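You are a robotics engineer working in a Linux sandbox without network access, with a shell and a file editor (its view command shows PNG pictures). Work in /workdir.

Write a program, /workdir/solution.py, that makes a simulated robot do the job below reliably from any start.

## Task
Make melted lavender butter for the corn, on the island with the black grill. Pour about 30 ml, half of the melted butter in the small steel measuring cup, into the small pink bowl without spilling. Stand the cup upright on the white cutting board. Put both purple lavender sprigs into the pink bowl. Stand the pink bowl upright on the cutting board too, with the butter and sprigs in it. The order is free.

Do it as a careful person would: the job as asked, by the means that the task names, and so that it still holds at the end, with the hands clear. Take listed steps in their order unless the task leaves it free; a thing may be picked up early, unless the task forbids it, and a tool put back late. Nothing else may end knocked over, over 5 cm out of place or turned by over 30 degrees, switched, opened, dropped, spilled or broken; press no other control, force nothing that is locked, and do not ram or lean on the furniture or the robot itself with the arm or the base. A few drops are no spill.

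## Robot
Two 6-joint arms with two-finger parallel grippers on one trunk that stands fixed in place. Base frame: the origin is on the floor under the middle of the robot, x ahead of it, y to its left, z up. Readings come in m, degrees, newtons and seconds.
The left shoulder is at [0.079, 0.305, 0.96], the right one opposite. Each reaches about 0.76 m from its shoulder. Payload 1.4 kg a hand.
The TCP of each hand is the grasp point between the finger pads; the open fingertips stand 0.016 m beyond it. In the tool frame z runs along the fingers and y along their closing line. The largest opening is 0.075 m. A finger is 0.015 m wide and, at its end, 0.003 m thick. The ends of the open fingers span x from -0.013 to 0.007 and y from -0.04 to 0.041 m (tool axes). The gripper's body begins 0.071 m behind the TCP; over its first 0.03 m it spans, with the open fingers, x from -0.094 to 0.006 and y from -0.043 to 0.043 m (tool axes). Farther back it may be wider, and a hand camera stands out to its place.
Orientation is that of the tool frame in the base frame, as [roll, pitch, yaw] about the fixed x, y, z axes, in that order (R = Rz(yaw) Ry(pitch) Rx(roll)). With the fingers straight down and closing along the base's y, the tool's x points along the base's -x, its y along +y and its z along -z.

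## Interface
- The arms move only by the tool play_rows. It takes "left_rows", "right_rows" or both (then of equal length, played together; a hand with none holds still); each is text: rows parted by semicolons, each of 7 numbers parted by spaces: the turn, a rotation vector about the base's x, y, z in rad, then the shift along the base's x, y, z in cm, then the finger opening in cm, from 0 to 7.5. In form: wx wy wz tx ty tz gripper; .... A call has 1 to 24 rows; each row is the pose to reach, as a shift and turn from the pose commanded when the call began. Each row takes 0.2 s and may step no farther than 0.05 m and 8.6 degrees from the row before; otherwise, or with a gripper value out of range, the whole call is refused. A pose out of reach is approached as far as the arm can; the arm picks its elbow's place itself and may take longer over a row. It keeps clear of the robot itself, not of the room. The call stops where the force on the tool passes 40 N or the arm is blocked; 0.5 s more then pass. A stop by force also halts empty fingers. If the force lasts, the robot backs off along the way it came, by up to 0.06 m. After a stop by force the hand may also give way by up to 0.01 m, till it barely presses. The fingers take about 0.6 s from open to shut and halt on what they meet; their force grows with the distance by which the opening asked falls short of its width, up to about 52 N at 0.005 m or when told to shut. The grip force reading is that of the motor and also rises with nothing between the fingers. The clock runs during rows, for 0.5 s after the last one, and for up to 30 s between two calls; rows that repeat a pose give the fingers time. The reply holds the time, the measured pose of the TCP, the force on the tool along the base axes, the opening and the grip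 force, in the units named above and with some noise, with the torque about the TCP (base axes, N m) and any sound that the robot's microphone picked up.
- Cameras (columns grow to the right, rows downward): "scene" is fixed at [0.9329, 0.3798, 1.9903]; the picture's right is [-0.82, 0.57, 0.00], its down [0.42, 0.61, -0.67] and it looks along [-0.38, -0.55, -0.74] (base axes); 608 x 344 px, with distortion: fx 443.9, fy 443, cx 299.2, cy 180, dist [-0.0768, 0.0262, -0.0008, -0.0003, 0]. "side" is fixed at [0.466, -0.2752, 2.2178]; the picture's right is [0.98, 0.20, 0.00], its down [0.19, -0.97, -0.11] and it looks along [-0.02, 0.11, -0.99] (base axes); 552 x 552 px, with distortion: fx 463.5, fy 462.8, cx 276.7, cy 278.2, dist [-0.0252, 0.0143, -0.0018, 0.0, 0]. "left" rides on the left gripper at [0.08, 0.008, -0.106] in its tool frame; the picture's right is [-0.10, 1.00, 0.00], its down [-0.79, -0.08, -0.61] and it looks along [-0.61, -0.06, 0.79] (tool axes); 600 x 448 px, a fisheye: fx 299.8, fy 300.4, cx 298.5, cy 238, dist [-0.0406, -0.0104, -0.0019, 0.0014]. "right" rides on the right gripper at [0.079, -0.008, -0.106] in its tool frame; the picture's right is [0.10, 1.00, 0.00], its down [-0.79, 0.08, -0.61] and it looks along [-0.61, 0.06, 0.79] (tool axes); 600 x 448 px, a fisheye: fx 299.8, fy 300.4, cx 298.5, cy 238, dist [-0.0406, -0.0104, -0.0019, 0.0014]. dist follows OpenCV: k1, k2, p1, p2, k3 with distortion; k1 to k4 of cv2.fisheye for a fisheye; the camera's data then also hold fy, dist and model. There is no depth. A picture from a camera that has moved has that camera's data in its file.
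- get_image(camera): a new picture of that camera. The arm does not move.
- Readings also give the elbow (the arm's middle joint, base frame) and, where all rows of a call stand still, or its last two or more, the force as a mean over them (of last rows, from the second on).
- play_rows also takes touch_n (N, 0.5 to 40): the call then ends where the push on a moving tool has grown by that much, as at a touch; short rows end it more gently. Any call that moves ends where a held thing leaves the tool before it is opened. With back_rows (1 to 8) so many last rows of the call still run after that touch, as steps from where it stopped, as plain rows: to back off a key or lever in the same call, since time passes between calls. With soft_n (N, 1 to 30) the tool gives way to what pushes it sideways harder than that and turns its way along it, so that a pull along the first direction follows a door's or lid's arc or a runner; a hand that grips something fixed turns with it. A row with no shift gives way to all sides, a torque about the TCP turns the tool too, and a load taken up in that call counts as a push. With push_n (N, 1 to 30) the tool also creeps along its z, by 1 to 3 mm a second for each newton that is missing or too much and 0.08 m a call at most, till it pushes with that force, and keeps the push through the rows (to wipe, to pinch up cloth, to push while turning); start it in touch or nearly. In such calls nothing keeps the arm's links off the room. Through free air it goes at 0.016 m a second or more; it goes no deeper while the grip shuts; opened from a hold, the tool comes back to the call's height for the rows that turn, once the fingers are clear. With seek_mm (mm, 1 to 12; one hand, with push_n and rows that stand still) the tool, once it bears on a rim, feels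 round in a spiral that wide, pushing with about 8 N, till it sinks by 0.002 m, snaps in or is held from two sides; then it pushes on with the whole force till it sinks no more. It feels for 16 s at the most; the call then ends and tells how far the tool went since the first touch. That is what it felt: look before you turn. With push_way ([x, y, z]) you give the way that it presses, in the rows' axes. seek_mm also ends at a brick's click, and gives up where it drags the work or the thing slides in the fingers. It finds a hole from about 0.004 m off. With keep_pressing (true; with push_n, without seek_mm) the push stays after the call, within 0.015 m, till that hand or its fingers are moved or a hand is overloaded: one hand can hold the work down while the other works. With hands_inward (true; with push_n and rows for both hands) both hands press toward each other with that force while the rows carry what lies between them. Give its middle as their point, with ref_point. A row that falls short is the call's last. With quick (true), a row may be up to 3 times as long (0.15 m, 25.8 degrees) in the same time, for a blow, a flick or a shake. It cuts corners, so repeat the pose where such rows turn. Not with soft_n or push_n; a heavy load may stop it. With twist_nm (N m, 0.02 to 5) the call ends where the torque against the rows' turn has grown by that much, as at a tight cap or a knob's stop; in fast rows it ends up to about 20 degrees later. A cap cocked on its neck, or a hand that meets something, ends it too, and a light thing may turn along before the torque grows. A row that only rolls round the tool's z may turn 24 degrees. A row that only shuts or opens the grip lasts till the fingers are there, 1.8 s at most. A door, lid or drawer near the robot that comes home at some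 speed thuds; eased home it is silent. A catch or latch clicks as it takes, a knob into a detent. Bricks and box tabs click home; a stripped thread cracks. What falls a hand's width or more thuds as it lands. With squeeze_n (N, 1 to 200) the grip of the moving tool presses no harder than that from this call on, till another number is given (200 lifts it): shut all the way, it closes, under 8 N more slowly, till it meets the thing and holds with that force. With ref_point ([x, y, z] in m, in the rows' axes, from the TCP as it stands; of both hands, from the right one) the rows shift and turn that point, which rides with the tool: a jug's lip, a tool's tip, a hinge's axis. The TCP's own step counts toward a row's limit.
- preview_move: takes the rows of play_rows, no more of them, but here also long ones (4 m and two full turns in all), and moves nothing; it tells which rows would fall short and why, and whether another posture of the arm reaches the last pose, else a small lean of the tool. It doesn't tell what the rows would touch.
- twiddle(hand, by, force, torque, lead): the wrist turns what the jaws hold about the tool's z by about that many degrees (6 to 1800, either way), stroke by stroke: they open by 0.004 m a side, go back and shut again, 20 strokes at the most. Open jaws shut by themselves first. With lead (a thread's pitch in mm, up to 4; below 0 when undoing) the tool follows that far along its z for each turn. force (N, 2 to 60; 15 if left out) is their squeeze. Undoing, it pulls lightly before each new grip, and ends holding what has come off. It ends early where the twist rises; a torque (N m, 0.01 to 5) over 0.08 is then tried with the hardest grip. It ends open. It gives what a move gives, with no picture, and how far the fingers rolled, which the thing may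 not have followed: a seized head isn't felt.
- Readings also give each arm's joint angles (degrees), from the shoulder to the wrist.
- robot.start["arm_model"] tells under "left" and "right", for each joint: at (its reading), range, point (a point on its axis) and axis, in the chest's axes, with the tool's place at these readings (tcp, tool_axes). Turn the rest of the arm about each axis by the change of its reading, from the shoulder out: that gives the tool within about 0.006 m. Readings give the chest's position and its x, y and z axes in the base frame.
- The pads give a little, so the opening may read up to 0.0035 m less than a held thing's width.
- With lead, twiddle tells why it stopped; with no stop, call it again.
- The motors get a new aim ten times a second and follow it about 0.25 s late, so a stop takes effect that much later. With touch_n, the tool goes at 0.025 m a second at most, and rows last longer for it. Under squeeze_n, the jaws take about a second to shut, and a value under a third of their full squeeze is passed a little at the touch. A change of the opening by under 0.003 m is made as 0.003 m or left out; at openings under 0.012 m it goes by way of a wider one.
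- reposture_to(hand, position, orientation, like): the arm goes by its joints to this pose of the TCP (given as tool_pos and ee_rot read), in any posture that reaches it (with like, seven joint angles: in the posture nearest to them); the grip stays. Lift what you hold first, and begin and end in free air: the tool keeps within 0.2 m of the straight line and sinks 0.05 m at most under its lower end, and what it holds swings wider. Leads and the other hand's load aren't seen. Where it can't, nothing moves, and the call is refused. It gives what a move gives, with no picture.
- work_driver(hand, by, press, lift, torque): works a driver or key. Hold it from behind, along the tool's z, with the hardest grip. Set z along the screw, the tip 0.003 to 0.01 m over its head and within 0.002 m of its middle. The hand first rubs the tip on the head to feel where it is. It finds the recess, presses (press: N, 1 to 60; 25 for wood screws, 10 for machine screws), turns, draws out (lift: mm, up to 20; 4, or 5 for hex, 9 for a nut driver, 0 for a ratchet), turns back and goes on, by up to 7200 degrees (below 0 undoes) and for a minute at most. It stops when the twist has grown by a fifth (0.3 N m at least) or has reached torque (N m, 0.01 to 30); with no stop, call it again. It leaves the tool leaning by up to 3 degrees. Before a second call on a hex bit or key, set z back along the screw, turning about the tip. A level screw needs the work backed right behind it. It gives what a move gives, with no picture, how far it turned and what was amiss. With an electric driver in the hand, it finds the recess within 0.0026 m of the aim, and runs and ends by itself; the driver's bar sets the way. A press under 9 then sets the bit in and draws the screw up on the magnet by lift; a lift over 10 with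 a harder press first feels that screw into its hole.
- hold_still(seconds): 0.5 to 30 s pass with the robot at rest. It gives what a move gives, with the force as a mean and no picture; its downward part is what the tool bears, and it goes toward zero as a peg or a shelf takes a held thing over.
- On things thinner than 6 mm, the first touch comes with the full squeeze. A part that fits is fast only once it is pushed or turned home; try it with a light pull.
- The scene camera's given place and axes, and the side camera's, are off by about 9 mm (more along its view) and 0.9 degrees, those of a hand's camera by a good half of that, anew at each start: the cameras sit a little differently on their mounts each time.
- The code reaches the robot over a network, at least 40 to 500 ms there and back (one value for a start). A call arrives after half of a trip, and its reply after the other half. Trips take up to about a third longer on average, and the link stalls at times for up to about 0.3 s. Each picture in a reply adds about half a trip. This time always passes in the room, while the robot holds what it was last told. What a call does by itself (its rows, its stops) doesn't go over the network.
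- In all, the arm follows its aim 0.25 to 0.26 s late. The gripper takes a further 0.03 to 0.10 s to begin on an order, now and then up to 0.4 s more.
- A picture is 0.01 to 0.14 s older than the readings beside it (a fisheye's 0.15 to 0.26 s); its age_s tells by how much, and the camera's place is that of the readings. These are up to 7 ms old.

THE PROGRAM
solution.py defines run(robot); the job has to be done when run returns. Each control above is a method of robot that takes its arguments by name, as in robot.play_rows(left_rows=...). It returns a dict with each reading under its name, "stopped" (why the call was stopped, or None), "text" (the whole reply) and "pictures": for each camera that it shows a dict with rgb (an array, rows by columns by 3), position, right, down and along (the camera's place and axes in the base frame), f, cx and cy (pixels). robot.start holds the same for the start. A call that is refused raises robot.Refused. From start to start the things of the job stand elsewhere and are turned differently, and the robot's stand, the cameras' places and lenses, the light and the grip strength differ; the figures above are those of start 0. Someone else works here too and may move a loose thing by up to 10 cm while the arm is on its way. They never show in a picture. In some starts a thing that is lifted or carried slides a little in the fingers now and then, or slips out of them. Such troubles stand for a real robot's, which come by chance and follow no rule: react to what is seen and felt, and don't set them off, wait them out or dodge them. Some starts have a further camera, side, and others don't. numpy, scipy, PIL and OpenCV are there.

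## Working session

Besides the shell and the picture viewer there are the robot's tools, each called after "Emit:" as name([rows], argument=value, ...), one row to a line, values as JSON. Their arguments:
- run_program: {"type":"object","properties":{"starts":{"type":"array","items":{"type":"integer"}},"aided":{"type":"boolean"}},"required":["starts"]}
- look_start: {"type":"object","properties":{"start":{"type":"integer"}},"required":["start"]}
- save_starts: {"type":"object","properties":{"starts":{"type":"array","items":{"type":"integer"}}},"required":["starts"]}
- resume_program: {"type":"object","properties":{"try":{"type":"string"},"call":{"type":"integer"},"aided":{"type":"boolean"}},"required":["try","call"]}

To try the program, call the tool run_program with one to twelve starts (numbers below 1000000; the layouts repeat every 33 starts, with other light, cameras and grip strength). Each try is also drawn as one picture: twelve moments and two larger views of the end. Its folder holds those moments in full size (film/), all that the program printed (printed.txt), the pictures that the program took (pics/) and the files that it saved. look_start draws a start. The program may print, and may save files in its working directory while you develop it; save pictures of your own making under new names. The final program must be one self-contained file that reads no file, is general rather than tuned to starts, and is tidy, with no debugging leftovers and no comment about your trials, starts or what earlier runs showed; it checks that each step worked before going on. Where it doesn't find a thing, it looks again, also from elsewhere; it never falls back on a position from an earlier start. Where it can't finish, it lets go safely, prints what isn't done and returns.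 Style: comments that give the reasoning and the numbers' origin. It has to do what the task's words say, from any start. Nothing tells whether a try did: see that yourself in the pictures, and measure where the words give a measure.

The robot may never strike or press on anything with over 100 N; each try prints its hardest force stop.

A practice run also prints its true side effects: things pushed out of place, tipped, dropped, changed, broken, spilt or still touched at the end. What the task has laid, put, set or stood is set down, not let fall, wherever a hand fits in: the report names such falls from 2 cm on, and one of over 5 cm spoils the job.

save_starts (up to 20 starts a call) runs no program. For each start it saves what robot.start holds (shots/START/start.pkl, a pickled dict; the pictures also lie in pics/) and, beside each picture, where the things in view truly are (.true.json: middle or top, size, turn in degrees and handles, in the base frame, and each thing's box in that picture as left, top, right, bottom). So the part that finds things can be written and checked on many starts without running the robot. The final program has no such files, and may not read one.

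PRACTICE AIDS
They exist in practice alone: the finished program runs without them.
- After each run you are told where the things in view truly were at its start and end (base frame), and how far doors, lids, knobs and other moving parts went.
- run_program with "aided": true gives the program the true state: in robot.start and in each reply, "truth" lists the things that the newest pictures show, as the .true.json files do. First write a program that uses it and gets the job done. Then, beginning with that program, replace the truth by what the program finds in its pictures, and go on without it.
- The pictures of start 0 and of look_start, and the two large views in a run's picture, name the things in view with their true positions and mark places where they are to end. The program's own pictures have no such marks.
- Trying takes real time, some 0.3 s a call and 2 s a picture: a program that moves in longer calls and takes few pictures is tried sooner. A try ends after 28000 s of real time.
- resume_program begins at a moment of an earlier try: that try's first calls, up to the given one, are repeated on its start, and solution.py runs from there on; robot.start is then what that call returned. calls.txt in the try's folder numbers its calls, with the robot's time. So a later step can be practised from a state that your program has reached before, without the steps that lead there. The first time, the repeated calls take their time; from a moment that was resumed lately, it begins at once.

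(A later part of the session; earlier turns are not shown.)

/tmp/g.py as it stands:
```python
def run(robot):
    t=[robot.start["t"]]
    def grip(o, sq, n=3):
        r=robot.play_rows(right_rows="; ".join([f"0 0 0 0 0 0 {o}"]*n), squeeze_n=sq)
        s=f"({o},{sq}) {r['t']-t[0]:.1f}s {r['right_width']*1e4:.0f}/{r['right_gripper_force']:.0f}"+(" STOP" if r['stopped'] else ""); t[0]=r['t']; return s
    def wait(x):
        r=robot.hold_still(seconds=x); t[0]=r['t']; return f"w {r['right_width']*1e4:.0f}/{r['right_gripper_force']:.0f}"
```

Emit:
run_program(starts=[500,501,502,503,504,505,506,507,508,509,510,511])

```text
start 500: the program ran to its end; ended at 459 s after 232 calls; force stops 0; side effects: none; picture: runs/113_start500/film.png
truly, at the start (base frame, m): measuring cup middle [0.505, -0.408, 0.946], turned -83.0 degrees; small bowl middle [0.483, -0.231, 0.957], turned -94.0 degrees; cutting board top [0.716, -0.402, 0.924], turned 90.0 degrees; lavender sprig middle [0.334, -0.077, 0.924], turned 2.0 degrees; pink bowl top [0.483, -0.231, 0.927], turned -94.0 degrees; lavender sprig middle [0.373, -0.19, 0.924], turned 97.0 degrees; teaspoon middle [0.325, -0.333, 0.928], turned -83.0 degrees; electric grill cord middle [0.449, 0.534, 0.93]; corn cob middle [0.428, 0.098, 1.077], turned -90.0 degrees; jar cap middle [0.525, -0.609, 1.032], turned 117.0 degrees; lavender jar middle [0.525, -0.609, 0.976], turned 117.0 degrees; dish towel middle [0.449, -0.704, 0.938], its own corners [[0.524, -0.667, 0.934], [0.523, -0.738, 0.927], [0.542, -0.737, 0.939], [0.554, -0.69, 0.926]], 20% lying open; corn cob middle [0.504, 0.126, 1.076], turned 90.0 degrees; chicken thigh middle [0.603, 0.218, 1.066]; grill plate middle [0.542,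 0.128, 1.048], turned 90.0 degrees; electric grill plug middle [0.4, 0.733, 1.015], turned 0.0 degrees
truly, at the end (base frame, m): measuring cup middle [0.676, -0.447, 0.95], turned -18.0 degrees; small bowl middle [0.661, -0.28, 0.961], turned -86.0 degrees; cutting board top [0.716, -0.402, 0.924], turned 90.0 degrees; lavender sprig middle [0.662, -0.295, 0.966], turned 94.0 degrees; pink bowl top [0.661, -0.28, 0.931], turned -86.0 degrees; lavender sprig middle [0.66, -0.266, 0.967], turned -49.0 degrees; cutting board middle [0.716, -0.402, 0.922], turned 89.0 degrees; electric grill cord middle [0.449, 0.534, 0.93]; corn cob middle [0.428, 0.098, 1.077], turned -90.0 degrees; jar cap middle [0.525, -0.609, 1.032], turned 117.0 degrees; lavender jar middle [0.525, -0.609, 0.976], turned 117.0 degrees; teaspoon middle [0.325, -0.333, 0.928], turned -83.0 degrees; corn cob middle [0.504, 0.126, 1.076], turned 90.0 degrees; chicken thigh middle [0.603, 0.218, 1.066]; grill plate middle [0.542, 0.128, 1.048], turned 90.0 degrees; chicken thigh middle [0.652, 0.041, 1.065]
Could not put the sprigs into the bowl yet: the fingers hold nothing.

start 501: the program ran to its end; ended at 638 s after 286 calls; force stops 0; side effects: none; picture: runs/113_start501/film.png
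truly, at the start (base frame, m): measuring cup middle [0.418, 0.516, 0.946], turned 77.0 degrees; small bowl middle [0.484, 0.708, 0.957], turned 90.0 degrees; cutting board top [0.716, 0.498, 0.924], turned 90.0 degrees; lavender sprig middle [0.345, 0.81, 0.924], turned 176.0 degrees; pink bowl top [0.484, 0.708, 0.927], turned 90.0 degrees; lavender sprig middle [0.338, 0.735, 0.924], turned -40.0 degrees; teaspoon middle [0.325, 0.567, 0.928], turned -83.0 degrees; jar cap middle [0.525, 0.291, 1.032], turned 117.0 degrees; lavender jar middle [0.525, 0.291, 0.976], turned 117.0 degrees; dish towel middle [0.449, 0.196, 0.938], its own corners [[0.524, 0.233, 0.934], [0.523, 0.162, 0.927], [0.542, 0.163, 0.939], [0.554, 0.21, 0.926]], 20% lying open
truly, at the end (base frame, m): measuring cup middle [0.633, 0.602, 0.95], turned 101.0 degrees; small bowl middle [0.664, 0.444, 0.961], turned 58.0 degrees; cutting board top [0.716, 0.498, 0.924], turned 90.0 degrees; lavender sprig middle [0.662, 0.437, 0.964], turned 148.0 degrees; pink bowl top [0.664, 0.444, 0.931], turned 58.0 degrees; lavender sprig middle [0.665, 0.46, 0.964], turned -83.0 degrees; cutting board middle [0.716, 0.498, 0.922], turned 89.0 degrees; jar cap middle [0.525, 0.291, 1.032], turned 117.0 degrees; lavender jar middle [0.525, 0.291, 0.976], turned 117.0 degrees; teaspoon middle [0.325, 0.567, 0.928], turned -83.0 degrees; large mug middle [0.626, 0.14, 0.982], turned -54.0 degrees; dish towel middle [0.449, 0.196, 0.938], its own corners [[0.524, 0.233, 0.934], [0.523, 0.162, 0.927], [0.542, 0.163, 0.939], [0.554, 0.21, 0.926]], 20% lying open; rubber spatula middle [1.021, 0.45, 0.924], turned -180.0 degrees; chicken drumstick middle [0.579, 0.946, 1.066]; chicken thigh middle [0.652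, 0.941, 1.065]
truly, parts that move: left island drawer slides from 0 (shut) to 370 (open) mm: 0 at the start, 0 to 0 on the way, 0 at the end
Could not put the sprigs into the bowl yet: the fingers hold nothing.
Could not stand the bowl on the board yet: the fingers do not get down on the bowl's wall.

start 502: the program ran to its end; ended at 492 s after 224 calls; force stops 0; side effects: none; picture: runs/113_start502/film.png
truly, at the start (base frame, m): measuring cup middle [0.468, 0.447, 0.946], turned 163.0 degrees; small bowl middle [0.472, 0.735, 0.957], turned -87.0 degrees; cutting board top [0.716, 0.498, 0.924], turned 90.0 degrees; lavender sprig middle [0.327, 0.795, 0.924], turned -180.0 degrees; pink bowl top [0.472, 0.735, 0.927], turned -87.0 degrees; lavender sprig middle [0.316, 0.715, 0.924], turned 84.0 degrees; teaspoon middle [0.325, 0.567, 0.928], turned -83.0 degrees; jar cap middle [0.525, 0.291, 1.032], turned 117.0 degrees; lavender jar middle [0.525, 0.291, 0.976], turned 117.0 degrees; dish towel middle [0.449, 0.196, 0.938], its own corners [[0.524, 0.233, 0.934], [0.523, 0.162, 0.927], [0.542, 0.163, 0.939], [0.554, 0.21, 0.926]], 20% lying open
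truly, at the end (base frame, m): measuring cup middle [0.644, 0.391, 0.95], turned 126.0 degrees; small bowl middle [0.665, 0.533, 0.961], turned -111.0 degrees; cutting board top [0.716, 0.498, 0.924], turned 90.0 degrees; lavender sprig middle [0.667, 0.547, 0.964], turned -143.0 degrees; pink bowl top [0.665, 0.533, 0.931], turned -111.0 degrees; lavender sprig middle [0.664, 0.532, 0.963], turned 42.0 degrees; cutting board middle [0.716, 0.498, 0.922], turned 89.0 degrees; jar cap middle [0.525, 0.291, 1.032], turned 117.0 degrees; teaspoon middle [0.325, 0.567, 0.928], turned -83.0 degrees; lavender jar middle [0.525, 0.291, 0.976], turned 117.0 degrees; chicken drumstick middle [0.579, 0.946, 1.066]; chicken thigh middle [0.652, 0.941, 1.065]; corn cob middle [0.504, 1.026, 1.076], turned 90.0 degrees; dish towel middle [0.449, 0.196, 0.938], its own corners [[0.524, 0.233, 0.934], [0.523, 0.162, 0.927], [0.542, 0.163, 0.939], [0.554, 0.21, 0.926]], 20% lying open
truly, parts that move: left island drawer slides from 0 (shut) to 370 (open) mm: 0 at the start, 0 to 0 on the way, 0 at the end

start 503: the program ran to its end; ended at 577 s after 257 calls; force stops 0; side effects: none; picture: runs/113_start503/film.png
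truly, at the start (base frame, m): measuring cup middle [0.449, -0.372, 0.946], turned -51.0 degrees; small bowl middle [0.484, -0.192, 0.957], turned 90.0 degrees; cutting board top [0.716, -0.402, 0.924], turned 90.0 degrees; lavender sprig middle [0.346, -0.094, 0.924], turned -1.0 degrees; pink bowl top [0.484, -0.192, 0.927], turned 90.0 degrees; lavender sprig middle [0.347, -0.164, 0.924], turned -135.0 degrees; teaspoon middle [0.325, -0.333, 0.928], turned -83.0 degrees; electric grill cord middle [0.449, 0.534, 0.93]; corn cob middle [0.428, 0.098, 1.077], turned -90.0 degrees; jar cap middle [0.525, -0.609, 1.032], turned 117.0 degrees; lavender jar middle [0.525, -0.609, 0.976], turned 117.0 degrees; dish towel middle [0.449, -0.704, 0.938], its own corners [[0.524, -0.667, 0.934], [0.523, -0.738, 0.927], [0.542, -0.737, 0.939], [0.554, -0.69, 0.926]], 20% lying open; corn cob middle [0.504, 0.126, 1.076], turned 90.0 degrees; chicken thigh middle [0.603, 0.218, 1.066]; grill plate middle [0.542, 0.128, 1.048], turned 90.0 degrees; electric grill plug middle [0.4, 0.733, 1.015], turned 0.0 degrees
truly, at the end (base frame, m): measuring cup middle [0.679, -0.224, 0.95], turned -4.0 degrees; small bowl middle [0.672, -0.374, 0.961], turned 93.0 degrees; cutting board top [0.716, -0.402, 0.924], turned 90.0 degrees; lavender sprig middle [0.672, -0.372, 0.964], turned 6.0 degrees; pink bowl top [0.672, -0.374, 0.931], turned 93.0 degrees; lavender sprig middle [0.669, -0.366, 0.968], turned -158.0 degrees; jar cap middle [0.525, -0.609, 1.032], turned 117.0 degrees; lavender jar middle [0.525, -0.609, 0.976], turned 117.0 degrees; dish towel middle [0.449, -0.704, 0.938], its own corners [[0.524, -0.667, 0.934], [0.523, -0.738, 0.927], [0.542, -0.737, 0.939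], [0.554, -0.69, 0.926]], 20% lying open; electric grill cord middle [0.449, 0.534, 0.93]; large mug middle [0.626, -0.76, 0.982], turned -54.0 degrees; corn cob middle [0.428, 0.098, 1.077], turned -90.0 degrees; corn cob middle [0.504, 0.126, 1.076], turned 90.0 degrees; teaspoon middle [0.325, -0.333, 0.928], turned -83.0 degrees; chicken thigh middle [0.603, 0.218, 1.066]; grill plate middle [0.542, 0.128, 1.048], turned 90.0 degrees
Not sure: a sprig that was laid is seen neither in the bowl nor outside it.

start 504: the program ran to its end; ended at 568 s after 275 calls; force stops 0; side effects: none; picture: runs/113_start504/film.png
truly, at the start (base frame, m): measuring cup middle [0.516, -0.175, 0.946], turned -164.0 degrees; small bowl middle [0.534, 0.034, 0.957], turned -96.0 degrees; cutting board top [0.766, -0.152, 0.924], turned 90.0 degrees; lavender sprig middle [0.377, 0.145, 0.924], turned -180.0 degrees; pink bowl top [0.534, 0.034, 0.927], turned -96.0 degrees; lavender sprig middle [0.37, 0.066, 0.924], turned 73.0 degrees; corn cob middle [0.478, 0.348, 1.077], turned -90.0 degrees; corn cob middle [0.554, 0.376, 1.076], turned 90.0 degrees; dish towel middle [0.499, -0.454, 0.938], its own corners [[0.574, -0.417, 0.934], [0.573, -0.488, 0.927], [0.592, -0.487, 0.939], [0.604, -0.44, 0.926]], 20% lying open; grill plate middle [0.592, 0.378, 1.048], turned 90.0 degrees; electric grill middle [0.592, 0.378, 0.98], turned 90.0 degrees; chicken drumstick middle [0.629, 0.296, 1.066]; jar cap middle [0.575, -0.359, 1.032], turned 117.0 degrees; lavender jar middle [0.575, -0.359, 0.976], turned 117.0 degrees; teaspoon middle [0.375, -0.083, 0.928], turned -83.0 degrees; chicken thigh middle [0.653, 0.468, 1.066]
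truly, at the end (base frame, m): measuring cup middle [0.658, -0.211, 0.95], turned -129.0 degrees; small bowl middle [0.734, -0.294, 0.961], turned -160.0 degrees; cutting board top [0.766, -0.152, 0.924], turned 90.0 degrees; lavender sprig middle [0.734, -0.305, 0.966], turned 159.0 degrees; pink bowl top [0.734, -0.294, 0.931], turned -160.0 degrees; lavender sprig middle [0.74, -0.294, 0.964], turned -4.0 degrees; jar cap middle [0.575, -0.359, 1.032], turned 117.0 degrees; lavender jar middle [0.575, -0.359, 0.976], turned 117.0 degrees; cutting board middle [0.766, -0.152, 0.922], turned 89.0 degrees; large mug middle [0.676, -0.51, 0.982], turned -54.0 degrees; dish towel middle [0.499, -0.454, 0.938], its own corners [[0.574, -0.417, 0.934], [0.573, -0.488, 0.927], [0.592, -0.487, 0.939], [0.604, -0.44, 0.926]], 20% lying open; rubber spatula middle [1.071, -0.2, 0.924], turned -180.0 degrees; teaspoon middle [0.375, -0.083, 0.928], turned -83.0 degrees; corn cob middle [0.478, 0.348, 1.077], turned -90.0 degrees
Could not stand the bowl on the board yet: no clear way for the arm.
Could not stand the bowl on the board yet: no clear way for the arm.

start 505: the program ran to its end; ended at 451 s after 207 calls; force stops 0; side effects: none; picture: runs/113_start505/film.png
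truly, at the start (base frame, m): measuring cup middle [0.482, 0.529, 0.946], turned 66.0 degrees; small bowl middle [0.484, 0.708, 0.957], turned 90.0 degrees; cutting board top [0.716, 0.498, 0.924], turned 90.0 degrees; lavender sprig middle [0.327, 0.795, 0.924], turned -180.0 degrees; pink bowl top [0.484, 0.708, 0.927], turned 90.0 degrees; lavender sprig middle [0.341, 0.714, 0.924], turned 115.0 degrees; teaspoon middle [0.325, 0.567, 0.928], turned -83.0 degrees; jar cap middle [0.525, 0.291, 1.032], turned 117.0 degrees; lavender jar middle [0.525, 0.291, 0.976], turned 117.0 degrees; dish towel middle [0.449, 0.196, 0.938], its own corners [[0.524, 0.233, 0.934], [0.523, 0.162, 0.927], [0.542, 0.163, 0.939], [0.554, 0.21, 0.926]], 20% lying open
truly, at the end (base frame, m): measuring cup middle [0.637, 0.575, 0.95], turned 102.0 degrees; small bowl middle [0.692, 0.414, 0.961], turned 27.0 degrees; cutting board top [0.716, 0.498, 0.924], turned 90.0 degrees; lavender sprig middle [0.694, 0.414, 0.963], turned 156.0 degrees; pink bowl top [0.692, 0.414, 0.931], turned 27.0 degrees; lavender sprig middle [0.686, 0.414, 0.968], turned 12.0 degrees; cutting board middle [0.716, 0.498, 0.922], turned 89.0 degrees; jar cap middle [0.525, 0.291, 1.032], turned 117.0 degrees; lavender jar middle [0.525, 0.291, 0.976], turned 117.0 degrees; large mug middle [0.626, 0.14, 0.982], turned -54.0 degrees; dish towel middle [0.449, 0.196, 0.938], its own corners [[0.524, 0.233, 0.934], [0.523, 0.162, 0.927], [0.542, 0.163, 0.939], [0.554, 0.21, 0.926]], 20% lying open; teaspoon middle [0.325, 0.567, 0.928], turned -83.0 degrees; rubber spatula middle [1.021, 0.45, 0.924], turned -180.0 degrees; left island drawer middle [0.936, 0.39, 0.776], slid to 0.0 (shut 0.0,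 open 0.37)
truly, parts that move: left island drawer slides from 0 (shut) to 370 (open) mm: 0 at the start, 0 to 0 on the way, 0 at the end

start 506: the program ran to its end; ended at 387 s after 209 calls; force stops 0; side effects: lavender sprig broken; picture: runs/113_start506/film.png
truly, at the start (base frame, m): measuring cup middle [0.474, -0.272, 0.946], turned -104.0 degrees; small bowl middle [0.482, -0.064, 0.957], turned -90.0 degrees; cutting board top [0.716, -0.302, 0.924], turned 90.0 degrees; lavender sprig middle [0.328, -0.052, 0.924], turned 55.0 degrees; pink bowl top [0.482, -0.064, 0.927], turned -90.0 degrees; lavender sprig middle [0.393, -0.162, 0.924], turned -91.0 degrees; dish towel middle [0.449, -0.604, 0.938], its own corners [[0.524, -0.567, 0.934], [0.523, -0.638, 0.927], [0.542, -0.637, 0.939], [0.554, -0.59, 0.926]], 20% lying open; teaspoon middle [0.325, -0.233, 0.928], turned -83.0 degrees; jar cap middle [0.525, -0.509, 1.032], turned 117.0 degrees; electric grill cord middle [0.449, 0.634, 0.93]; lavender jar middle [0.525, -0.509, 0.976], turned 117.0 degrees; corn cob middle [0.428, 0.198, 1.077], turned -90.0 degrees; corn cob middle [0.504, 0.226, 1.076], turned 90.0 degrees; grill plate middle [0.542, 0.228, 1.048], turned 90.0 degrees; chicken thigh middle [0.603, 0.318, 1.066]; electric grill plug middle [0.4, 0.833, 1.015], turned 0.0 degrees
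truly, at the end (base frame, m): measuring cup middle [0.608, -0.412, 0.95], turned -148.0 degrees; small bowl middle [0.655, -0.232, 0.961], turned -97.0 degrees; cutting board top [0.716, -0.302, 0.924], turned 90.0 degrees; lavender sprig middle [0.652, -0.231, 0.962], turned 57.0 degrees; pink bowl top [0.655, -0.232, 0.931], turned -97.0 degrees; lavender sprig middle [0.651, -0.221, 0.968], turned -35.0 degrees; cutting board middle [0.716, -0.302, 0.922], turned 89.0 degrees; electric grill cord middle [0.449, 0.634, 0.93]; teaspoon middle [0.325, -0.233, 0.928], turned -83.0 degrees; chicken drumstick middle [0.579, 0.146, 1.066]; corn cob middle [0.428, 0.198, 1.077], turned -90.0 degrees; chicken thigh middle [0.652, 0.141, 1.065]; jar cap middle [0.525, -0.509, 1.032], turned 117.0 degrees; lavender jar middle [0.525, -0.509, 0.976], turned 117.0 degrees; corn cob middle [0.504, 0.226, 1.076], turned 90.0 degrees; grill plate middle [0.542, 0.228, 1.048], turned 90.0 degrees

start 507: the program ran to its end; ended at 383 s after 204 calls; force stops 0; side effects: none; picture: runs/113_start507/film.png
truly, at the start (base frame, m): measuring cup middle [0.461, -0.462, 0.946], turned 33.0 degrees; small bowl middle [0.484, -0.292, 0.957], turned 90.0 degrees; cutting board top [0.716, -0.502, 0.924], turned 90.0 degrees; lavender sprig middle [0.326, -0.223, 0.924], turned 158.0 degrees; pink bowl top [0.484, -0.292, 0.927], turned 90.0 degrees; lavender sprig middle [0.344, -0.28, 0.924], turned -21.0 degrees; teaspoon middle [0.325, -0.433, 0.928], turned -83.0 degrees; electric grill cord middle [0.449, 0.434, 0.93]; corn cob middle [0.428, -0.002, 1.077], turned -90.0 degrees; electric grill plug middle [0.4, 0.633, 1.015], turned 0.0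 degrees; corn cob middle [0.504, 0.026, 1.076], turned 90.0 degrees; chicken thigh middle [0.603, 0.118, 1.066]; grill plate middle [0.542, 0.028, 1.048], turned 90.0 degrees; tongs middle [0.647, 0.335, 0.935], turned -170.0 degrees; jar cap middle [0.525, -0.709, 1.032], turned 117.0 degrees; electric grill middle [0.542, 0.028, 0.98], turned 90.0 degrees
truly, at the end (base frame, m): measuring cup middle [0.664, -0.531, 0.95], turned 41.0 degrees; small bowl middle [0.658, -0.313, 0.961], turned 92.0 degrees; cutting board top [0.716, -0.502, 0.924], turned 90.0 degrees; lavender sprig middle [0.656, -0.318, 0.965], turned 123.0 degrees; pink bowl top [0.658, -0.313, 0.931], turned 92.0 degrees; lavender sprig middle [0.649, -0.307, 0.974], turned -2.0 degrees; electric grill cord middle [0.449, 0.434, 0.93]; cutting board middle [0.716, -0.502, 0.922], turned 89.0 degrees; chicken drumstick middle [0.579, -0.054, 1.066]; chicken thigh middle [0.652, -0.059, 1.065]; corn cob middle [0.428, -0.002, 1.077], turned -90.0 degrees; teaspoon middle [0.325, -0.433, 0.928], turned -83.0 degrees; electric grill plug middle [0.4, 0.633, 1.015], turned 0.0 degrees; corn cob middle [0.504, 0.026, 1.076], turned 90.0 degrees; chicken thigh middle [0.603, 0.118, 1.066]; grill plate middle [0.542, 0.028, 1.048], turned 90.0 degrees

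start 508: the program ran to its end; ended at 544 s after 237 calls; force stops 0; side effects: none; picture: runs/113_start508/film.png
truly, at the start (base frame, m): measuring cup middle [0.423, -0.491, 0.946], turned -85.0 degrees; small bowl middle [0.483, -0.215, 0.957], turned 87.0 degrees; cutting board top [0.716, -0.402, 0.924], turned 90.0 degrees; lavender sprig middle [0.361, -0.088, 0.924], turned 171.0 degrees; pink bowl top [0.483, -0.215, 0.927], turned 87.0 degrees; lavender sprig middle [0.382, -0.203, 0.924], turned 84.0 degrees; teaspoon middle [0.325, -0.333, 0.928], turned -83.0 degrees; electric grill cord middle [0.449, 0.534, 0.93]; corn cob middle [0.428, 0.098, 1.077], turned -90.0 degrees; jar cap middle [0.525, -0.609, 1.032], turned 117.0 degrees; lavender jar middle [0.525, -0.609, 0.976], turned 117.0 degrees; dish towel middle [0.449, -0.704, 0.938], its own corners [[0.524, -0.667, 0.934], [0.523, -0.738, 0.927], [0.542, -0.737, 0.939], [0.554, -0.69, 0.926]], 20% lying open; corn cob middle [0.504, 0.126, 1.076], turned 90.0 degrees; chicken thigh middle [0.603, 0.218, 1.066]; grill plate middle [0.542, 0.128, 1.048], turned 90.0 degrees; electric grill plug middle [0.4, 0.733, 1.015], turned 0.0 degrees
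truly, at the end (base frame, m): measuring cup middle [0.659, -0.441, 0.95], turned -77.0 degrees; small bowl middle [0.654, -0.255, 0.961], turned 80.0 degrees; cutting board top [0.716, -0.402, 0.924], turned 90.0 degrees; lavender sprig middle [0.656, -0.257, 0.964], turned 157.0 degrees; pink bowl top [0.654, -0.255, 0.931], turned 80.0 degrees; lavender sprig middle [0.645, -0.256, 0.97], turned 41.0 degrees; electric grill cord middle [0.449, 0.534, 0.93]; cutting board middle [0.716, -0.402, 0.922], turned 89.0 degrees; chicken drumstick middle [0.579, 0.046, 1.066]; chicken thigh middle [0.652, 0.041, 1.065]; corn cob middle [0.428, 0.098, 1.077], turned -90.0 degrees; corn cob middle [0.504, 0.126, 1.076], turned 90.0 degrees; teaspoon middle [0.325, -0.333, 0.928], turned -83.0 degrees; chicken thigh middle [0.603, 0.218, 1.066]; grill plate middle [0.542, 0.128, 1.048], turned 90.0 degrees; electric grill plug middle [0.4, 0.733, 1.015], turned 0.0 degrees
Could not put the sprigs into the bowl yet: the fingers hold nothing.

start 509: the program ran to its end; ended at 415 s after 209 calls; force stops 0; side effects: none; picture: runs/113_start509/film.png
truly, at the start (base frame, m): measuring cup middle [0.475, -0.422, 0.946], turned -122.0 degrees; small bowl middle [0.476, -0.157, 0.957], turned -90.0 degrees; cutting board top [0.716, -0.402, 0.924], turned 90.0 degrees; lavender sprig middle [0.327, -0.228, 0.924], turned 14.0 degrees; pink bowl top [0.476, -0.157, 0.927], turned -90.0 degrees; lavender sprig middle [0.331, -0.184, 0.924], turned 1.0 degrees; teaspoon middle [0.325, -0.333, 0.928], turned -83.0 degrees; electric grill cord middle [0.449, 0.534, 0.93]; corn cob middle [0.428, 0.098, 1.077], turned -90.0 degrees; jar cap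 middle [0.525, -0.609, 1.032], turned 117.0 degrees; lavender jar middle [0.525, -0.609, 0.976], turned 117.0 degrees; corn cob middle [0.504, 0.126, 1.076], turned 90.0 degrees; dish towel middle [0.449, -0.704, 0.938], its own corners [[0.524, -0.667, 0.934], [0.523, -0.738, 0.927], [0.542, -0.737, 0.939], [0.554, -0.69, 0.926]], 20% lying open; chicken thigh middle [0.603, 0.218, 1.066]; grill plate middle [0.542, 0.128, 1.048], turned 90.0 degrees; electric grill plug middle [0.4, 0.733, 1.015], turned 0.0 degrees
truly, at the end (base frame, m): measuring cup middle [0.657, -0.473, 0.95], turned -78.0 degrees; small bowl middle [0.652, -0.219, 0.961], turned -109.0 degrees; cutting board top [0.716, -0.402, 0.924], turned 90.0 degrees; lavender sprig middle [0.653, -0.218, 0.964], turned -48.0 degrees; pink bowl top [0.652, -0.219, 0.931], turned -109.0 degrees; lavender sprig middle [0.655, -0.229, 0.968], turned 64.0 degrees; electric grill cord middle [0.449, 0.534, 0.93]; chicken thigh middle [0.652, 0.041, 1.065]; cutting board middle [0.716, -0.402, 0.922], turned 89.0 degrees; chicken drumstick middle [0.579, 0.046, 1.066]; corn cob middle [0.428, 0.098, 1.077], turned -90.0 degrees; corn cob middle [0.504, 0.126, 1.076], turned 90.0 degrees; chicken thigh middle [0.603, 0.218, 1.066]; grill plate middle [0.542, 0.128, 1.048], turned 90.0 degrees; chicken drumstick middle [0.659, 0.152, 1.066]; electric grill plug middle [0.4, 0.733, 1.015], turned 0.0 degrees

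start 510: the program ran to its end; ended at 452 s after 211 calls; force stops 0; side effects: none; picture: runs/113_start510/film.png
truly, at the start (base frame, m): measuring cup middle [0.421, -0.478, 0.946], turned 87.0 degrees; small bowl middle [0.484, -0.292, 0.957], turned 90.0 degrees; cutting board top [0.716, -0.502, 0.924], turned 90.0 degrees; lavender sprig middle [0.324, -0.209, 0.924], turned 17.0 degrees; pink bowl top [0.484, -0.292, 0.927], turned 90.0 degrees; lavender sprig middle [0.363, -0.26, 0.924], turned -180.0 degrees; teaspoon middle [0.325, -0.433, 0.928], turned -83.0 degrees; electric grill cord middle [0.449, 0.434, 0.93]; corn cob middle [0.428, -0.002, 1.077], turned -90.0 degrees; electric grill plug middle [0.4, 0.633, 1.015], turned 0.0 degrees; corn cob middle [0.504, 0.026, 1.076], turned 90.0 degrees; chicken thigh middle [0.603, 0.118, 1.066]; tongs middle [0.647, 0.335, 0.935], turned -170.0 degrees; grill plate middle [0.542, 0.028, 1.048], turned 90.0 degrees; jar cap middle [0.525, -0.709, 1.032], turned 117.0 degrees; electric grill middle [0.542, 0.028, 0.98], turned 90.0 degrees
truly, at the end (base frame, m): measuring cup middle [0.683, -0.473, 0.95], turned 36.0 degrees; small bowl middle [0.655, -0.314, 0.961], turned 86.0 degrees; cutting board top [0.716, -0.502, 0.924], turned 90.0 degrees; lavender sprig middle [0.655, -0.317, 0.964], turned 9.0 degrees; pink bowl top [0.655, -0.314, 0.931], turned 86.0 degrees; lavender sprig middle [0.654, -0.307, 0.964], turned -169.0 degrees; chicken drumstick middle [0.579, -0.054, 1.066]; chicken thigh middle [0.652, -0.059, 1.065]; electric grill cord middle [0.449, 0.434, 0.93]; cutting board middle [0.716, -0.502, 0.922], turned 89.0 degrees; corn cob middle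 [0.504, 0.026, 1.076], turned 90.0 degrees; grill plate middle [0.542, 0.028, 1.048], turned 90.0 degrees; electric grill middle [0.542, 0.028, 0.98], turned 90.0 degrees; corn cob middle [0.428, -0.002, 1.077], turned -90.0 degrees; chicken drumstick middle [0.659, 0.052, 1.066]; electric grill plug middle [0.4, 0.633, 1.015], turned 0.0 degrees

start 511: the program ran to its end; ended at 475 s after 244 calls; force stops 0; side effects: none; picture: runs/113_start511/film.png
truly, at the start (base frame, m): measuring cup middle [0.467, -0.573, 0.946], turned 5.0 degrees; small bowl middle [0.484, -0.392, 0.957], turned 90.0 degrees; cutting board top [0.716, -0.602, 0.924], turned 90.0 degrees; lavender sprig middle [0.327, -0.305, 0.924], turned -180.0 degrees; pink bowl top [0.484, -0.392, 0.927], turned 90.0 degrees; lavender sprig middle [0.435, -0.283, 0.924], turned 179.0 degrees; teaspoon middle [0.325, -0.533, 0.928], turned -83.0 degrees; electric grill cord middle [0.449, 0.334, 0.93]; electric grill plug middle [0.4, 0.533, 1.015], turned 0.0 degrees; oil ramekin middle [0.55, 0.5, 0.943], turned 90.0 degrees; tongs middle [0.647, 0.235, 0.935], turned -170.0 degrees; corn cob middle [0.428, -0.102, 1.077], turned -90.0 degrees; chicken thigh middle [0.603, 0.018, 1.066]; corn cob middle [0.504, -0.074, 1.076], turned 90.0 degrees; grill plate middle [0.542, -0.072, 1.048], turned 90.0 degrees
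truly, at the end (base frame, m): measuring cup middle [0.661, -0.629, 0.95], turned -45.0 degrees; small bowl middle [0.658, -0.414, 0.961], turned 62.0 degrees; cutting board top [0.716, -0.602, 0.924], turned 90.0 degrees; lavender sprig middle [0.66, -0.411, 0.961], turned 165.0 degrees; pink bowl top [0.658, -0.414, 0.931], turned 62.0 degrees; lavender sprig middle [0.669, -0.419, 0.971], turned 101.0 degrees; electric grill cord middle [0.449, 0.334, 0.93]; electric grill plug middle [0.4, 0.533, 1.015], turned 0.0 degrees; cutting board middle [0.716, -0.602, 0.922], turned 89.0 degrees; chicken drumstick middle [0.579, -0.154, 1.066]; chicken thigh middle [0.652, -0.159, 1.065]; oil ramekin middle [0.55, 0.5, 0.943], turned 90.0 degrees; teaspoon middle [0.325, -0.533, 0.928], turned -83.0 degrees; tongs middle [0.647, 0.235, 0.935], turned -170.0 degrees; jar cap middle [0.525, -0.809, 1.032], turned 117.0 degrees; corn cob middle [0.504, -0.074, 1.076], turned 90.0 degrees
```

```bash
cd /workdir; cat > dev/calls.py <<'E'
import sys
L=[l.split() for l in open(f'/workdir/runs/{sys.argv[1]}/calls.txt')]
a,b=(int(x) for x in sys.argv[2:4]); t=0; out=[]
for l in L:
    n,tt=int(l[0]),float(l[1])
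    if a<=n<=b: out.append(f"{n}{ {'p':'P','h':'H','g':'I'}[l[3][0]] }{tt-t:.1f}" if l[3][0]=='p' else ('' if l[3][0]=='h' else f'[I{n}]'))
    t=tt
print(*[o for o in out if o])
E
python3 dev/calls.py 113_start506 105 180; cat > solution.py <<'E'
def run(robot):
    s = robot.start
    print({k: s[k] for k in s if k.startswith("right") and "joint" not in k and "elbow" not in k}, s["t"])
E
```

```text
105P5.4 [I107] 108P4.4 109P0.9 110P1.0 111P1.0 112P1.3 113P1.4 114P1.3 115P1.4 116P1.3 117P0.8 118P0.8 119P0.7 120P0.8 121P1.4 122P2.0 123P2.6 [I125] 126P2.0 127P1.0 128P1.9 129P0.8 130P1.7 131P1.4 132P1.8 [I134] 135P5.2 136P4.1 [I138] 139P5.0 [I141] 142P4.7 143P1.0 144P1.3 145P1.4 146P1.3 147P1.4 148P1.4 149P0.7 150P0.8 151P0.7 152P0.8 153P1.4 154P2.2 155P2.6 [I157] 158P1.5 159P1.0 160P1.8 161P1.3 162P1.6 163P1.2 [I165] 166P3.4 [I168] 169P5.9 170P4.5 [I172] 173P1.6 [I175] 176P1.3 177P0.7 178P2.6 179P1.3 180P3.2
```

Emit:
resume_program(try="113_start506", call=121)

```text
start 506: the program ran to its end; ended at 251 s after 0 calls; force stops 0; side effects: lavender sprig is still touched; picture: runs/114_start506/film.png
truly, at the start (base frame, m): measuring cup middle [0.474, -0.272, 0.946], turned -104.0 degrees; small bowl middle [0.482, -0.064, 0.957], turned -90.0 degrees; cutting board top [0.716, -0.302, 0.924], turned 90.0 degrees; lavender sprig middle [0.328, -0.052, 0.924], turned 55.0 degrees; pink bowl top [0.482, -0.064, 0.927], turned -90.0 degrees; lavender sprig middle [0.393, -0.162, 0.924], turned -91.0 degrees; dish towel middle [0.449, -0.604, 0.938], its own corners [[0.524, -0.567, 0.934], [0.523, -0.638, 0.927], [0.542, -0.637, 0.939], [0.554, -0.59, 0.926]], 20% lying open; teaspoon middle [0.325, -0.233, 0.928], turned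 -83.0 degrees; jar cap middle [0.525, -0.509, 1.032], turned 117.0 degrees; electric grill cord middle [0.449, 0.634, 0.93]; lavender jar middle [0.525, -0.509, 0.976], turned 117.0 degrees; corn cob middle [0.428, 0.198, 1.077], turned -90.0 degrees; corn cob middle [0.504, 0.226, 1.076], turned 90.0 degrees; grill plate middle [0.542, 0.228, 1.048], turned 90.0 degrees; chicken thigh middle [0.603, 0.318, 1.066]; electric grill plug middle [0.4, 0.833, 1.015], turned 0.0 degrees
truly, at the end (base frame, m): measuring cup middle [0.608, -0.412, 0.95], turned -148.0 degrees; small bowl middle [0.482, -0.064, 0.957], turned -90.0 degrees; cutting board top [0.716, -0.302, 0.924], turned 90.0 degrees; lavender sprig middle [0.324, -0.05, 0.925], turned 56.0 degrees; pink bowl top [0.482, -0.064, 0.927], turned -90.0 degrees; lavender sprig middle [0.393, -0.162, 0.924], turned -91.0 degrees; teaspoon middle [0.325, -0.233, 0.928], turned -83.0 degrees; electric grill cord middle [0.449, 0.634, 0.93]; corn cob middle [0.428, 0.198, 1.077], turned -90.0 degrees; chicken drumstick middle [0.579, 0.146, 1.066]; corn cob middle [0.504, 0.226, 1.076], turned 90.0 degrees; electric grill middle [0.542, 0.228, 0.98], turned 90.0 degrees; grill plate middle [0.542, 0.228, 1.048], turned 90.0 degrees; chicken thigh middle [0.652, 0.141, 1.065]; chicken thigh middle [0.603, 0.318, 1.066]; electric grill plug middle [0.4, 0.833, 1.015], turned 0.0 degrees
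{'right_tool_pos': [0.3286, -0.0408, 0.9412], 'right_ee_rot': [-177.5, 22.1, -124.3], 'right_ft_force': [-2.1, -0.7, -0.1], 'right_mean force': [-1.41, -0.84, 0.19], 'right_torque': [0.03, -0.06, -0.02], 'right_width': 0.0061, 'right_gripper_force': 24.2} 250.8
```

Emit:
resume_program(try="113_start506", call=153)

```text
start 506: the program ran to its end; ended at 302 s after 0 calls; force stops 0; side effects: lavender sprig broken; lavender sprig is still touched; picture: runs/115_start506/film.png
truly, at the start (base frame, m): measuring cup middle [0.474, -0.272, 0.946], turned -104.0 degrees; small bowl middle [0.482, -0.064, 0.957], turned -90.0 degrees; cutting board top [0.716, -0.302, 0.924], turned 90.0 degrees; lavender sprig middle [0.328, -0.052, 0.924], turned 55.0 degrees; pink bowl top [0.482, -0.064, 0.927], turned -90.0 degrees; lavender sprig middle [0.393, -0.162, 0.924], turned -91.0 degrees; dish towel middle [0.449, -0.604, 0.938], its own corners [[0.524, -0.567, 0.934], [0.523, -0.638, 0.927], [0.542, -0.637, 0.939], [0.554, -0.59, 0.926]], 20% lying open; teaspoon middle [0.325, -0.233, 0.928], turned -83.0 degrees; jar cap middle [0.525, -0.509, 1.032], turned 117.0 degrees; electric grill cord middle [0.449, 0.634, 0.93]; lavender jar middle [0.525, -0.509, 0.976], turned 117.0 degrees; corn cob middle [0.428, 0.198, 1.077], turned -90.0 degrees; corn cob middle [0.504, 0.226, 1.076], turned 90.0 degrees; grill plate middle [0.542, 0.228, 1.048], turned 90.0 degrees; chicken thigh middle [0.603, 0.318, 1.066]; electric grill plug middle [0.4, 0.833, 1.015], turned 0.0 degrees
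truly, at the end (base frame, m): measuring cup middle [0.608, -0.412, 0.95], turned -148.0 degrees; small bowl middle [0.482, -0.064, 0.957], turned -90.0 degrees; cutting board top [0.716, -0.302, 0.924], turned 90.0 degrees; lavender sprig middle [0.482, -0.067, 0.96], turned 63.0 degrees; pink bowl top [0.482, -0.064, 0.927], turned -90.0 degrees; lavender sprig middle [0.392, -0.162, 0.925], turned -93.0 degrees; teaspoon middle [0.325, -0.233, 0.928], turned -83.0 degrees; electric grill cord middle [0.449, 0.634, 0.93]; corn cob middle [0.428, 0.198, 1.077], turned -90.0 degrees; cutting board middle [0.716, -0.302, 0.922], turned 89.0 degrees; corn cob middle [0.504, 0.226, 1.076], turned 90.0 degrees; chicken drumstick middle [0.579, 0.146, 1.066]; lavender jar middle [0.525, -0.509, 0.976], turned 117.0 degrees; grill plate middle [0.542, 0.228, 1.048], turned 90.0 degrees; jar cap middle [0.525, -0.509, 1.032], turned 117.0 degrees; chicken thigh middle [0.603, 0.318, 1.066]
{'right_tool_pos': [0.393, -0.1516, 0.9349], 'right_ee_rot': [178.4, -7.7, 87.8], 'right_ft_force': [-1.4, -0.3, 0.5], 'right_mean force': [-3.06, -1.21, 0.26], 'right_torque': [-0.01, -0.05, -0.01], 'right_width': 0.0029, 'right_gripper_force': 51.1} 301.6
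```

```bash
cd /workdir; python3 dev/calls.py 089_start490 172 192; cp /tmp/g.py solution.py; cat >> solution.py <<'E'
    s=robot.start; print(s['right_width'], s['right_gripper_force'], s['right_tool_pos'])
    def g(o,sq,n=3,z=0):
        r=robot.play_rows(right_rows="; ".join([f"0 0 0 0 0 {z} {o}"]*n), squeeze_n=sq)
        d=r['t']-t[0]; t[0]=r['t']
        return f"{r['right_width']*1e4:.0f}/{r['right_gripper_force']:.0f}"+("S" if r['stopped'] else "")+(f"({d:.1f})" if d>1.5 else "")
    for name,sq,n in (("plain",200,3),("one row",200,1),("sq6",6,3)):
        print(name)
        for o in (0.7,0.6,0.55,0.5,0.45,0.4,0.35,0.3,0.25,0.2,0.1):
            out=[]
            for k in range(5):
                g(1.3,200); out.append(g(o,sq,n,0 if n==3 else (0.02 if k%2 else -0.02)))
            print(o,*out,wait(0.5))
E
```

```text
172P1.8 [I174] 175P1.5 [I177] 178P1.3 179P2.4 180P1.4 181P2.6 182P1.2 183P5.2 184P1.4 185P1.2 186P1.8 187P1.4 188P1.4 189P1.4 190P1.4 191P1.0 192P1.8
```

Emit:
resume_program(try="089_start490", call=180)

```text
start 490: the program ran to its end; ended at 808 s after 363 calls; force stops 0; side effects: lavender sprig broken; pink bowl is still touched; picture: runs/116_start490/film.png
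truly, at the start (base frame, m): measuring cup middle [0.442, -0.53, 0.946], turned -99.0 degrees; small bowl middle [0.484, -0.242, 0.957], turned 90.0 degrees; cutting board top [0.716, -0.452, 0.924], turned 90.0 degrees; lavender sprig middle [0.326, -0.182, 0.924], turned -172.0 degrees; pink bowl top [0.484, -0.242, 0.927], turned 90.0 degrees; lavender sprig middle [0.363, -0.21, 0.924], turned -180.0 degrees; teaspoon middle [0.325, -0.383, 0.928], turned -83.0 degrees; electric grill cord middle [0.449, 0.484, 0.93]; corn cob middle [0.428, 0.048, 1.077], turned -90.0 degrees; corn cob middle [0.504, 0.076, 1.076], turned 90.0 degrees; grill plate middle [0.542, 0.078, 1.048], turned 90.0 degrees; chicken thigh middle [0.603, 0.168, 1.066]; electric grill middle [0.542, 0.078, 0.98], turned 90.0 degrees; jar cap middle [0.525, -0.659, 1.032], turned 117.0 degrees; lavender jar middle [0.525, -0.659, 0.976], turned 117.0 degrees; tongs middle [0.647, 0.385, 0.935], turned -170.0 degrees
truly, at the end (base frame, m): measuring cup middle [0.644, -0.548, 0.95], turned -116.0 degrees; small bowl middle [0.484, -0.25, 0.957], turned 66.0 degrees; cutting board top [0.716, -0.452, 0.924], turned 90.0 degrees; lavender sprig middle [0.485, -0.25, 0.959], turned -165.0 degrees; pink bowl top [0.484, -0.25, 0.927], turned 66.0 degrees; lavender sprig middle [0.484, -0.257, 0.967], turned 105.0 degrees; teaspoon middle [0.325, -0.383, 0.928], turned -83.0 degrees; electric grill cord middle [0.449, 0.484, 0.93]; corn cob middle [0.428, 0.048, 1.077], turned -90.0 degrees; cutting board middle [0.716, -0.452, 0.922], turned 89.0 degrees; corn cob middle [0.504, 0.076, 1.076], turned 90.0 degrees; grill plate middle [0.542, 0.078, 1.048], turned 90.0 degrees; chicken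 thigh middle [0.603, 0.168, 1.066]; chicken drumstick middle [0.579, -0.004, 1.066]; electric grill middle [0.542, 0.078, 0.98], turned 90.0 degrees; lavender jar middle [0.525, -0.659, 0.976], turned 117.0 degrees
0.0054 60.3 [0.4674, -0.3096, 0.9801]
plain
0.7 72/3 79/8 101/6S(2.3) 76/6 76/8S(1.9) w 76/9
0.6 76/15 76/14 79/14 79/14 79/14 w 79/13
0.55 76/23(1.7) 76/24(1.9) 79/23 76/23 76/22(1.7) w 76/22
0.5 68/49 68/45(1.8) 68/49 76/47(1.6) 79/29(1.7) w 79/29
0.45 76/46 79/47(1.6) 79/46 79/36 79/35(1.7) w 79/36
0.4 79/44 83/35(1.9) 79/46 83/35 79/46 w 79/46
0.35 79/36 79/46(1.8) 79/46 79/45 79/47 w 79/46
0.3 79/46 79/46 79/46 79/46 83/46 w 79/46
0.25 83/36 83/34 83/34 83/34 83/34 w 83/34
0.2 83/34 83/34 83/34 83/34 83/34 w 83/34
0.1 79/60 79/60 83/60 79/60 79/60 w 79/60
one row
0.7 86/15 83/44 86/13 83/43 86/12 w 86/12
0.6 86/20 86/20 86/21 83/45 83/43 w 83/42
0.55 83/30(1.6) 83/29 83/29 83/30 83/29 w 83/29
0.5 83/30 83/29 83/30 83/30(1.6) 83/29 w 83/30
0.45 83/35 83/36 83/35 83/45 83/36 w 83/35
0.4 83/45 83/36 83/36(1.9) 83/45 79/46 w 79/46
0.35 83/44 79/45 83/44 79/44 79/47 w 79/47
0.3 79/47 79/47 79/46 79/46 79/46 w 79/47
0.25 79/48 79/47 83/36 83/35 83/34 w 83/34
0.2 83/34 83/35 83/34 83/35 83/35 w 83/35
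0.1 79/60 79/60 79/60 79/60 79/60 w 79/60
sq6
0.7 79/42(1.6) 79/24 79/41 86/5 79/34 w 79/33
0.6 79/43(1.6) 79/26(1.6) 79/42(1.6) 79/29 76/27 w 76/27
0.55 76/28 76/30 76/31 76/31 76/30 w 76/31
0.5 76/29(1.6) 76/31 76/30 76/30 76/31 w 76/31
0.45 76/30(1.6) 76/31(1.6) 76/32(1.6) 76/29 76/31 w 76/31
0.4 76/32 76/32 76/32 76/32(1.6) 76/32 w 76/32
0.35 76/31 76/33 76/32 76/32 76/32 w 76/31
0.3 76/30 76/33 76/34(1.6) 68/49(2.1) 72/42(1.9) w 68/43
0.25 68/50(2.1) 68/45 68/43(1.6) 68/45(1.6) 68/24(1.6) w 68/24
0.2 68/52(2.1) 68/25(1.6) 68/41(1.6) 68/22(1.6) 68/42(1.6) w 68/42
0.1 68/23 68/41(1.6) 68/23 68/20 68/52(2.1) w 68/53
```

```bash
cd /workdir; cp dev/final_v12.py solution.py; cmp solution.py runs/113_start500/solution.py && echo same; wc -l solution.py; ls runs | tail -20
```

```text
same
2286 solution.py
108_start490
109_start490
110_start490
111_start490
112_start489
113_start500
113_start501
113_start502
113_start503
113_start504
113_start505
113_start506
113_start507
113_start508
113_start509
113_start510
113_start511
114_start506
115_start506
116_start490
```

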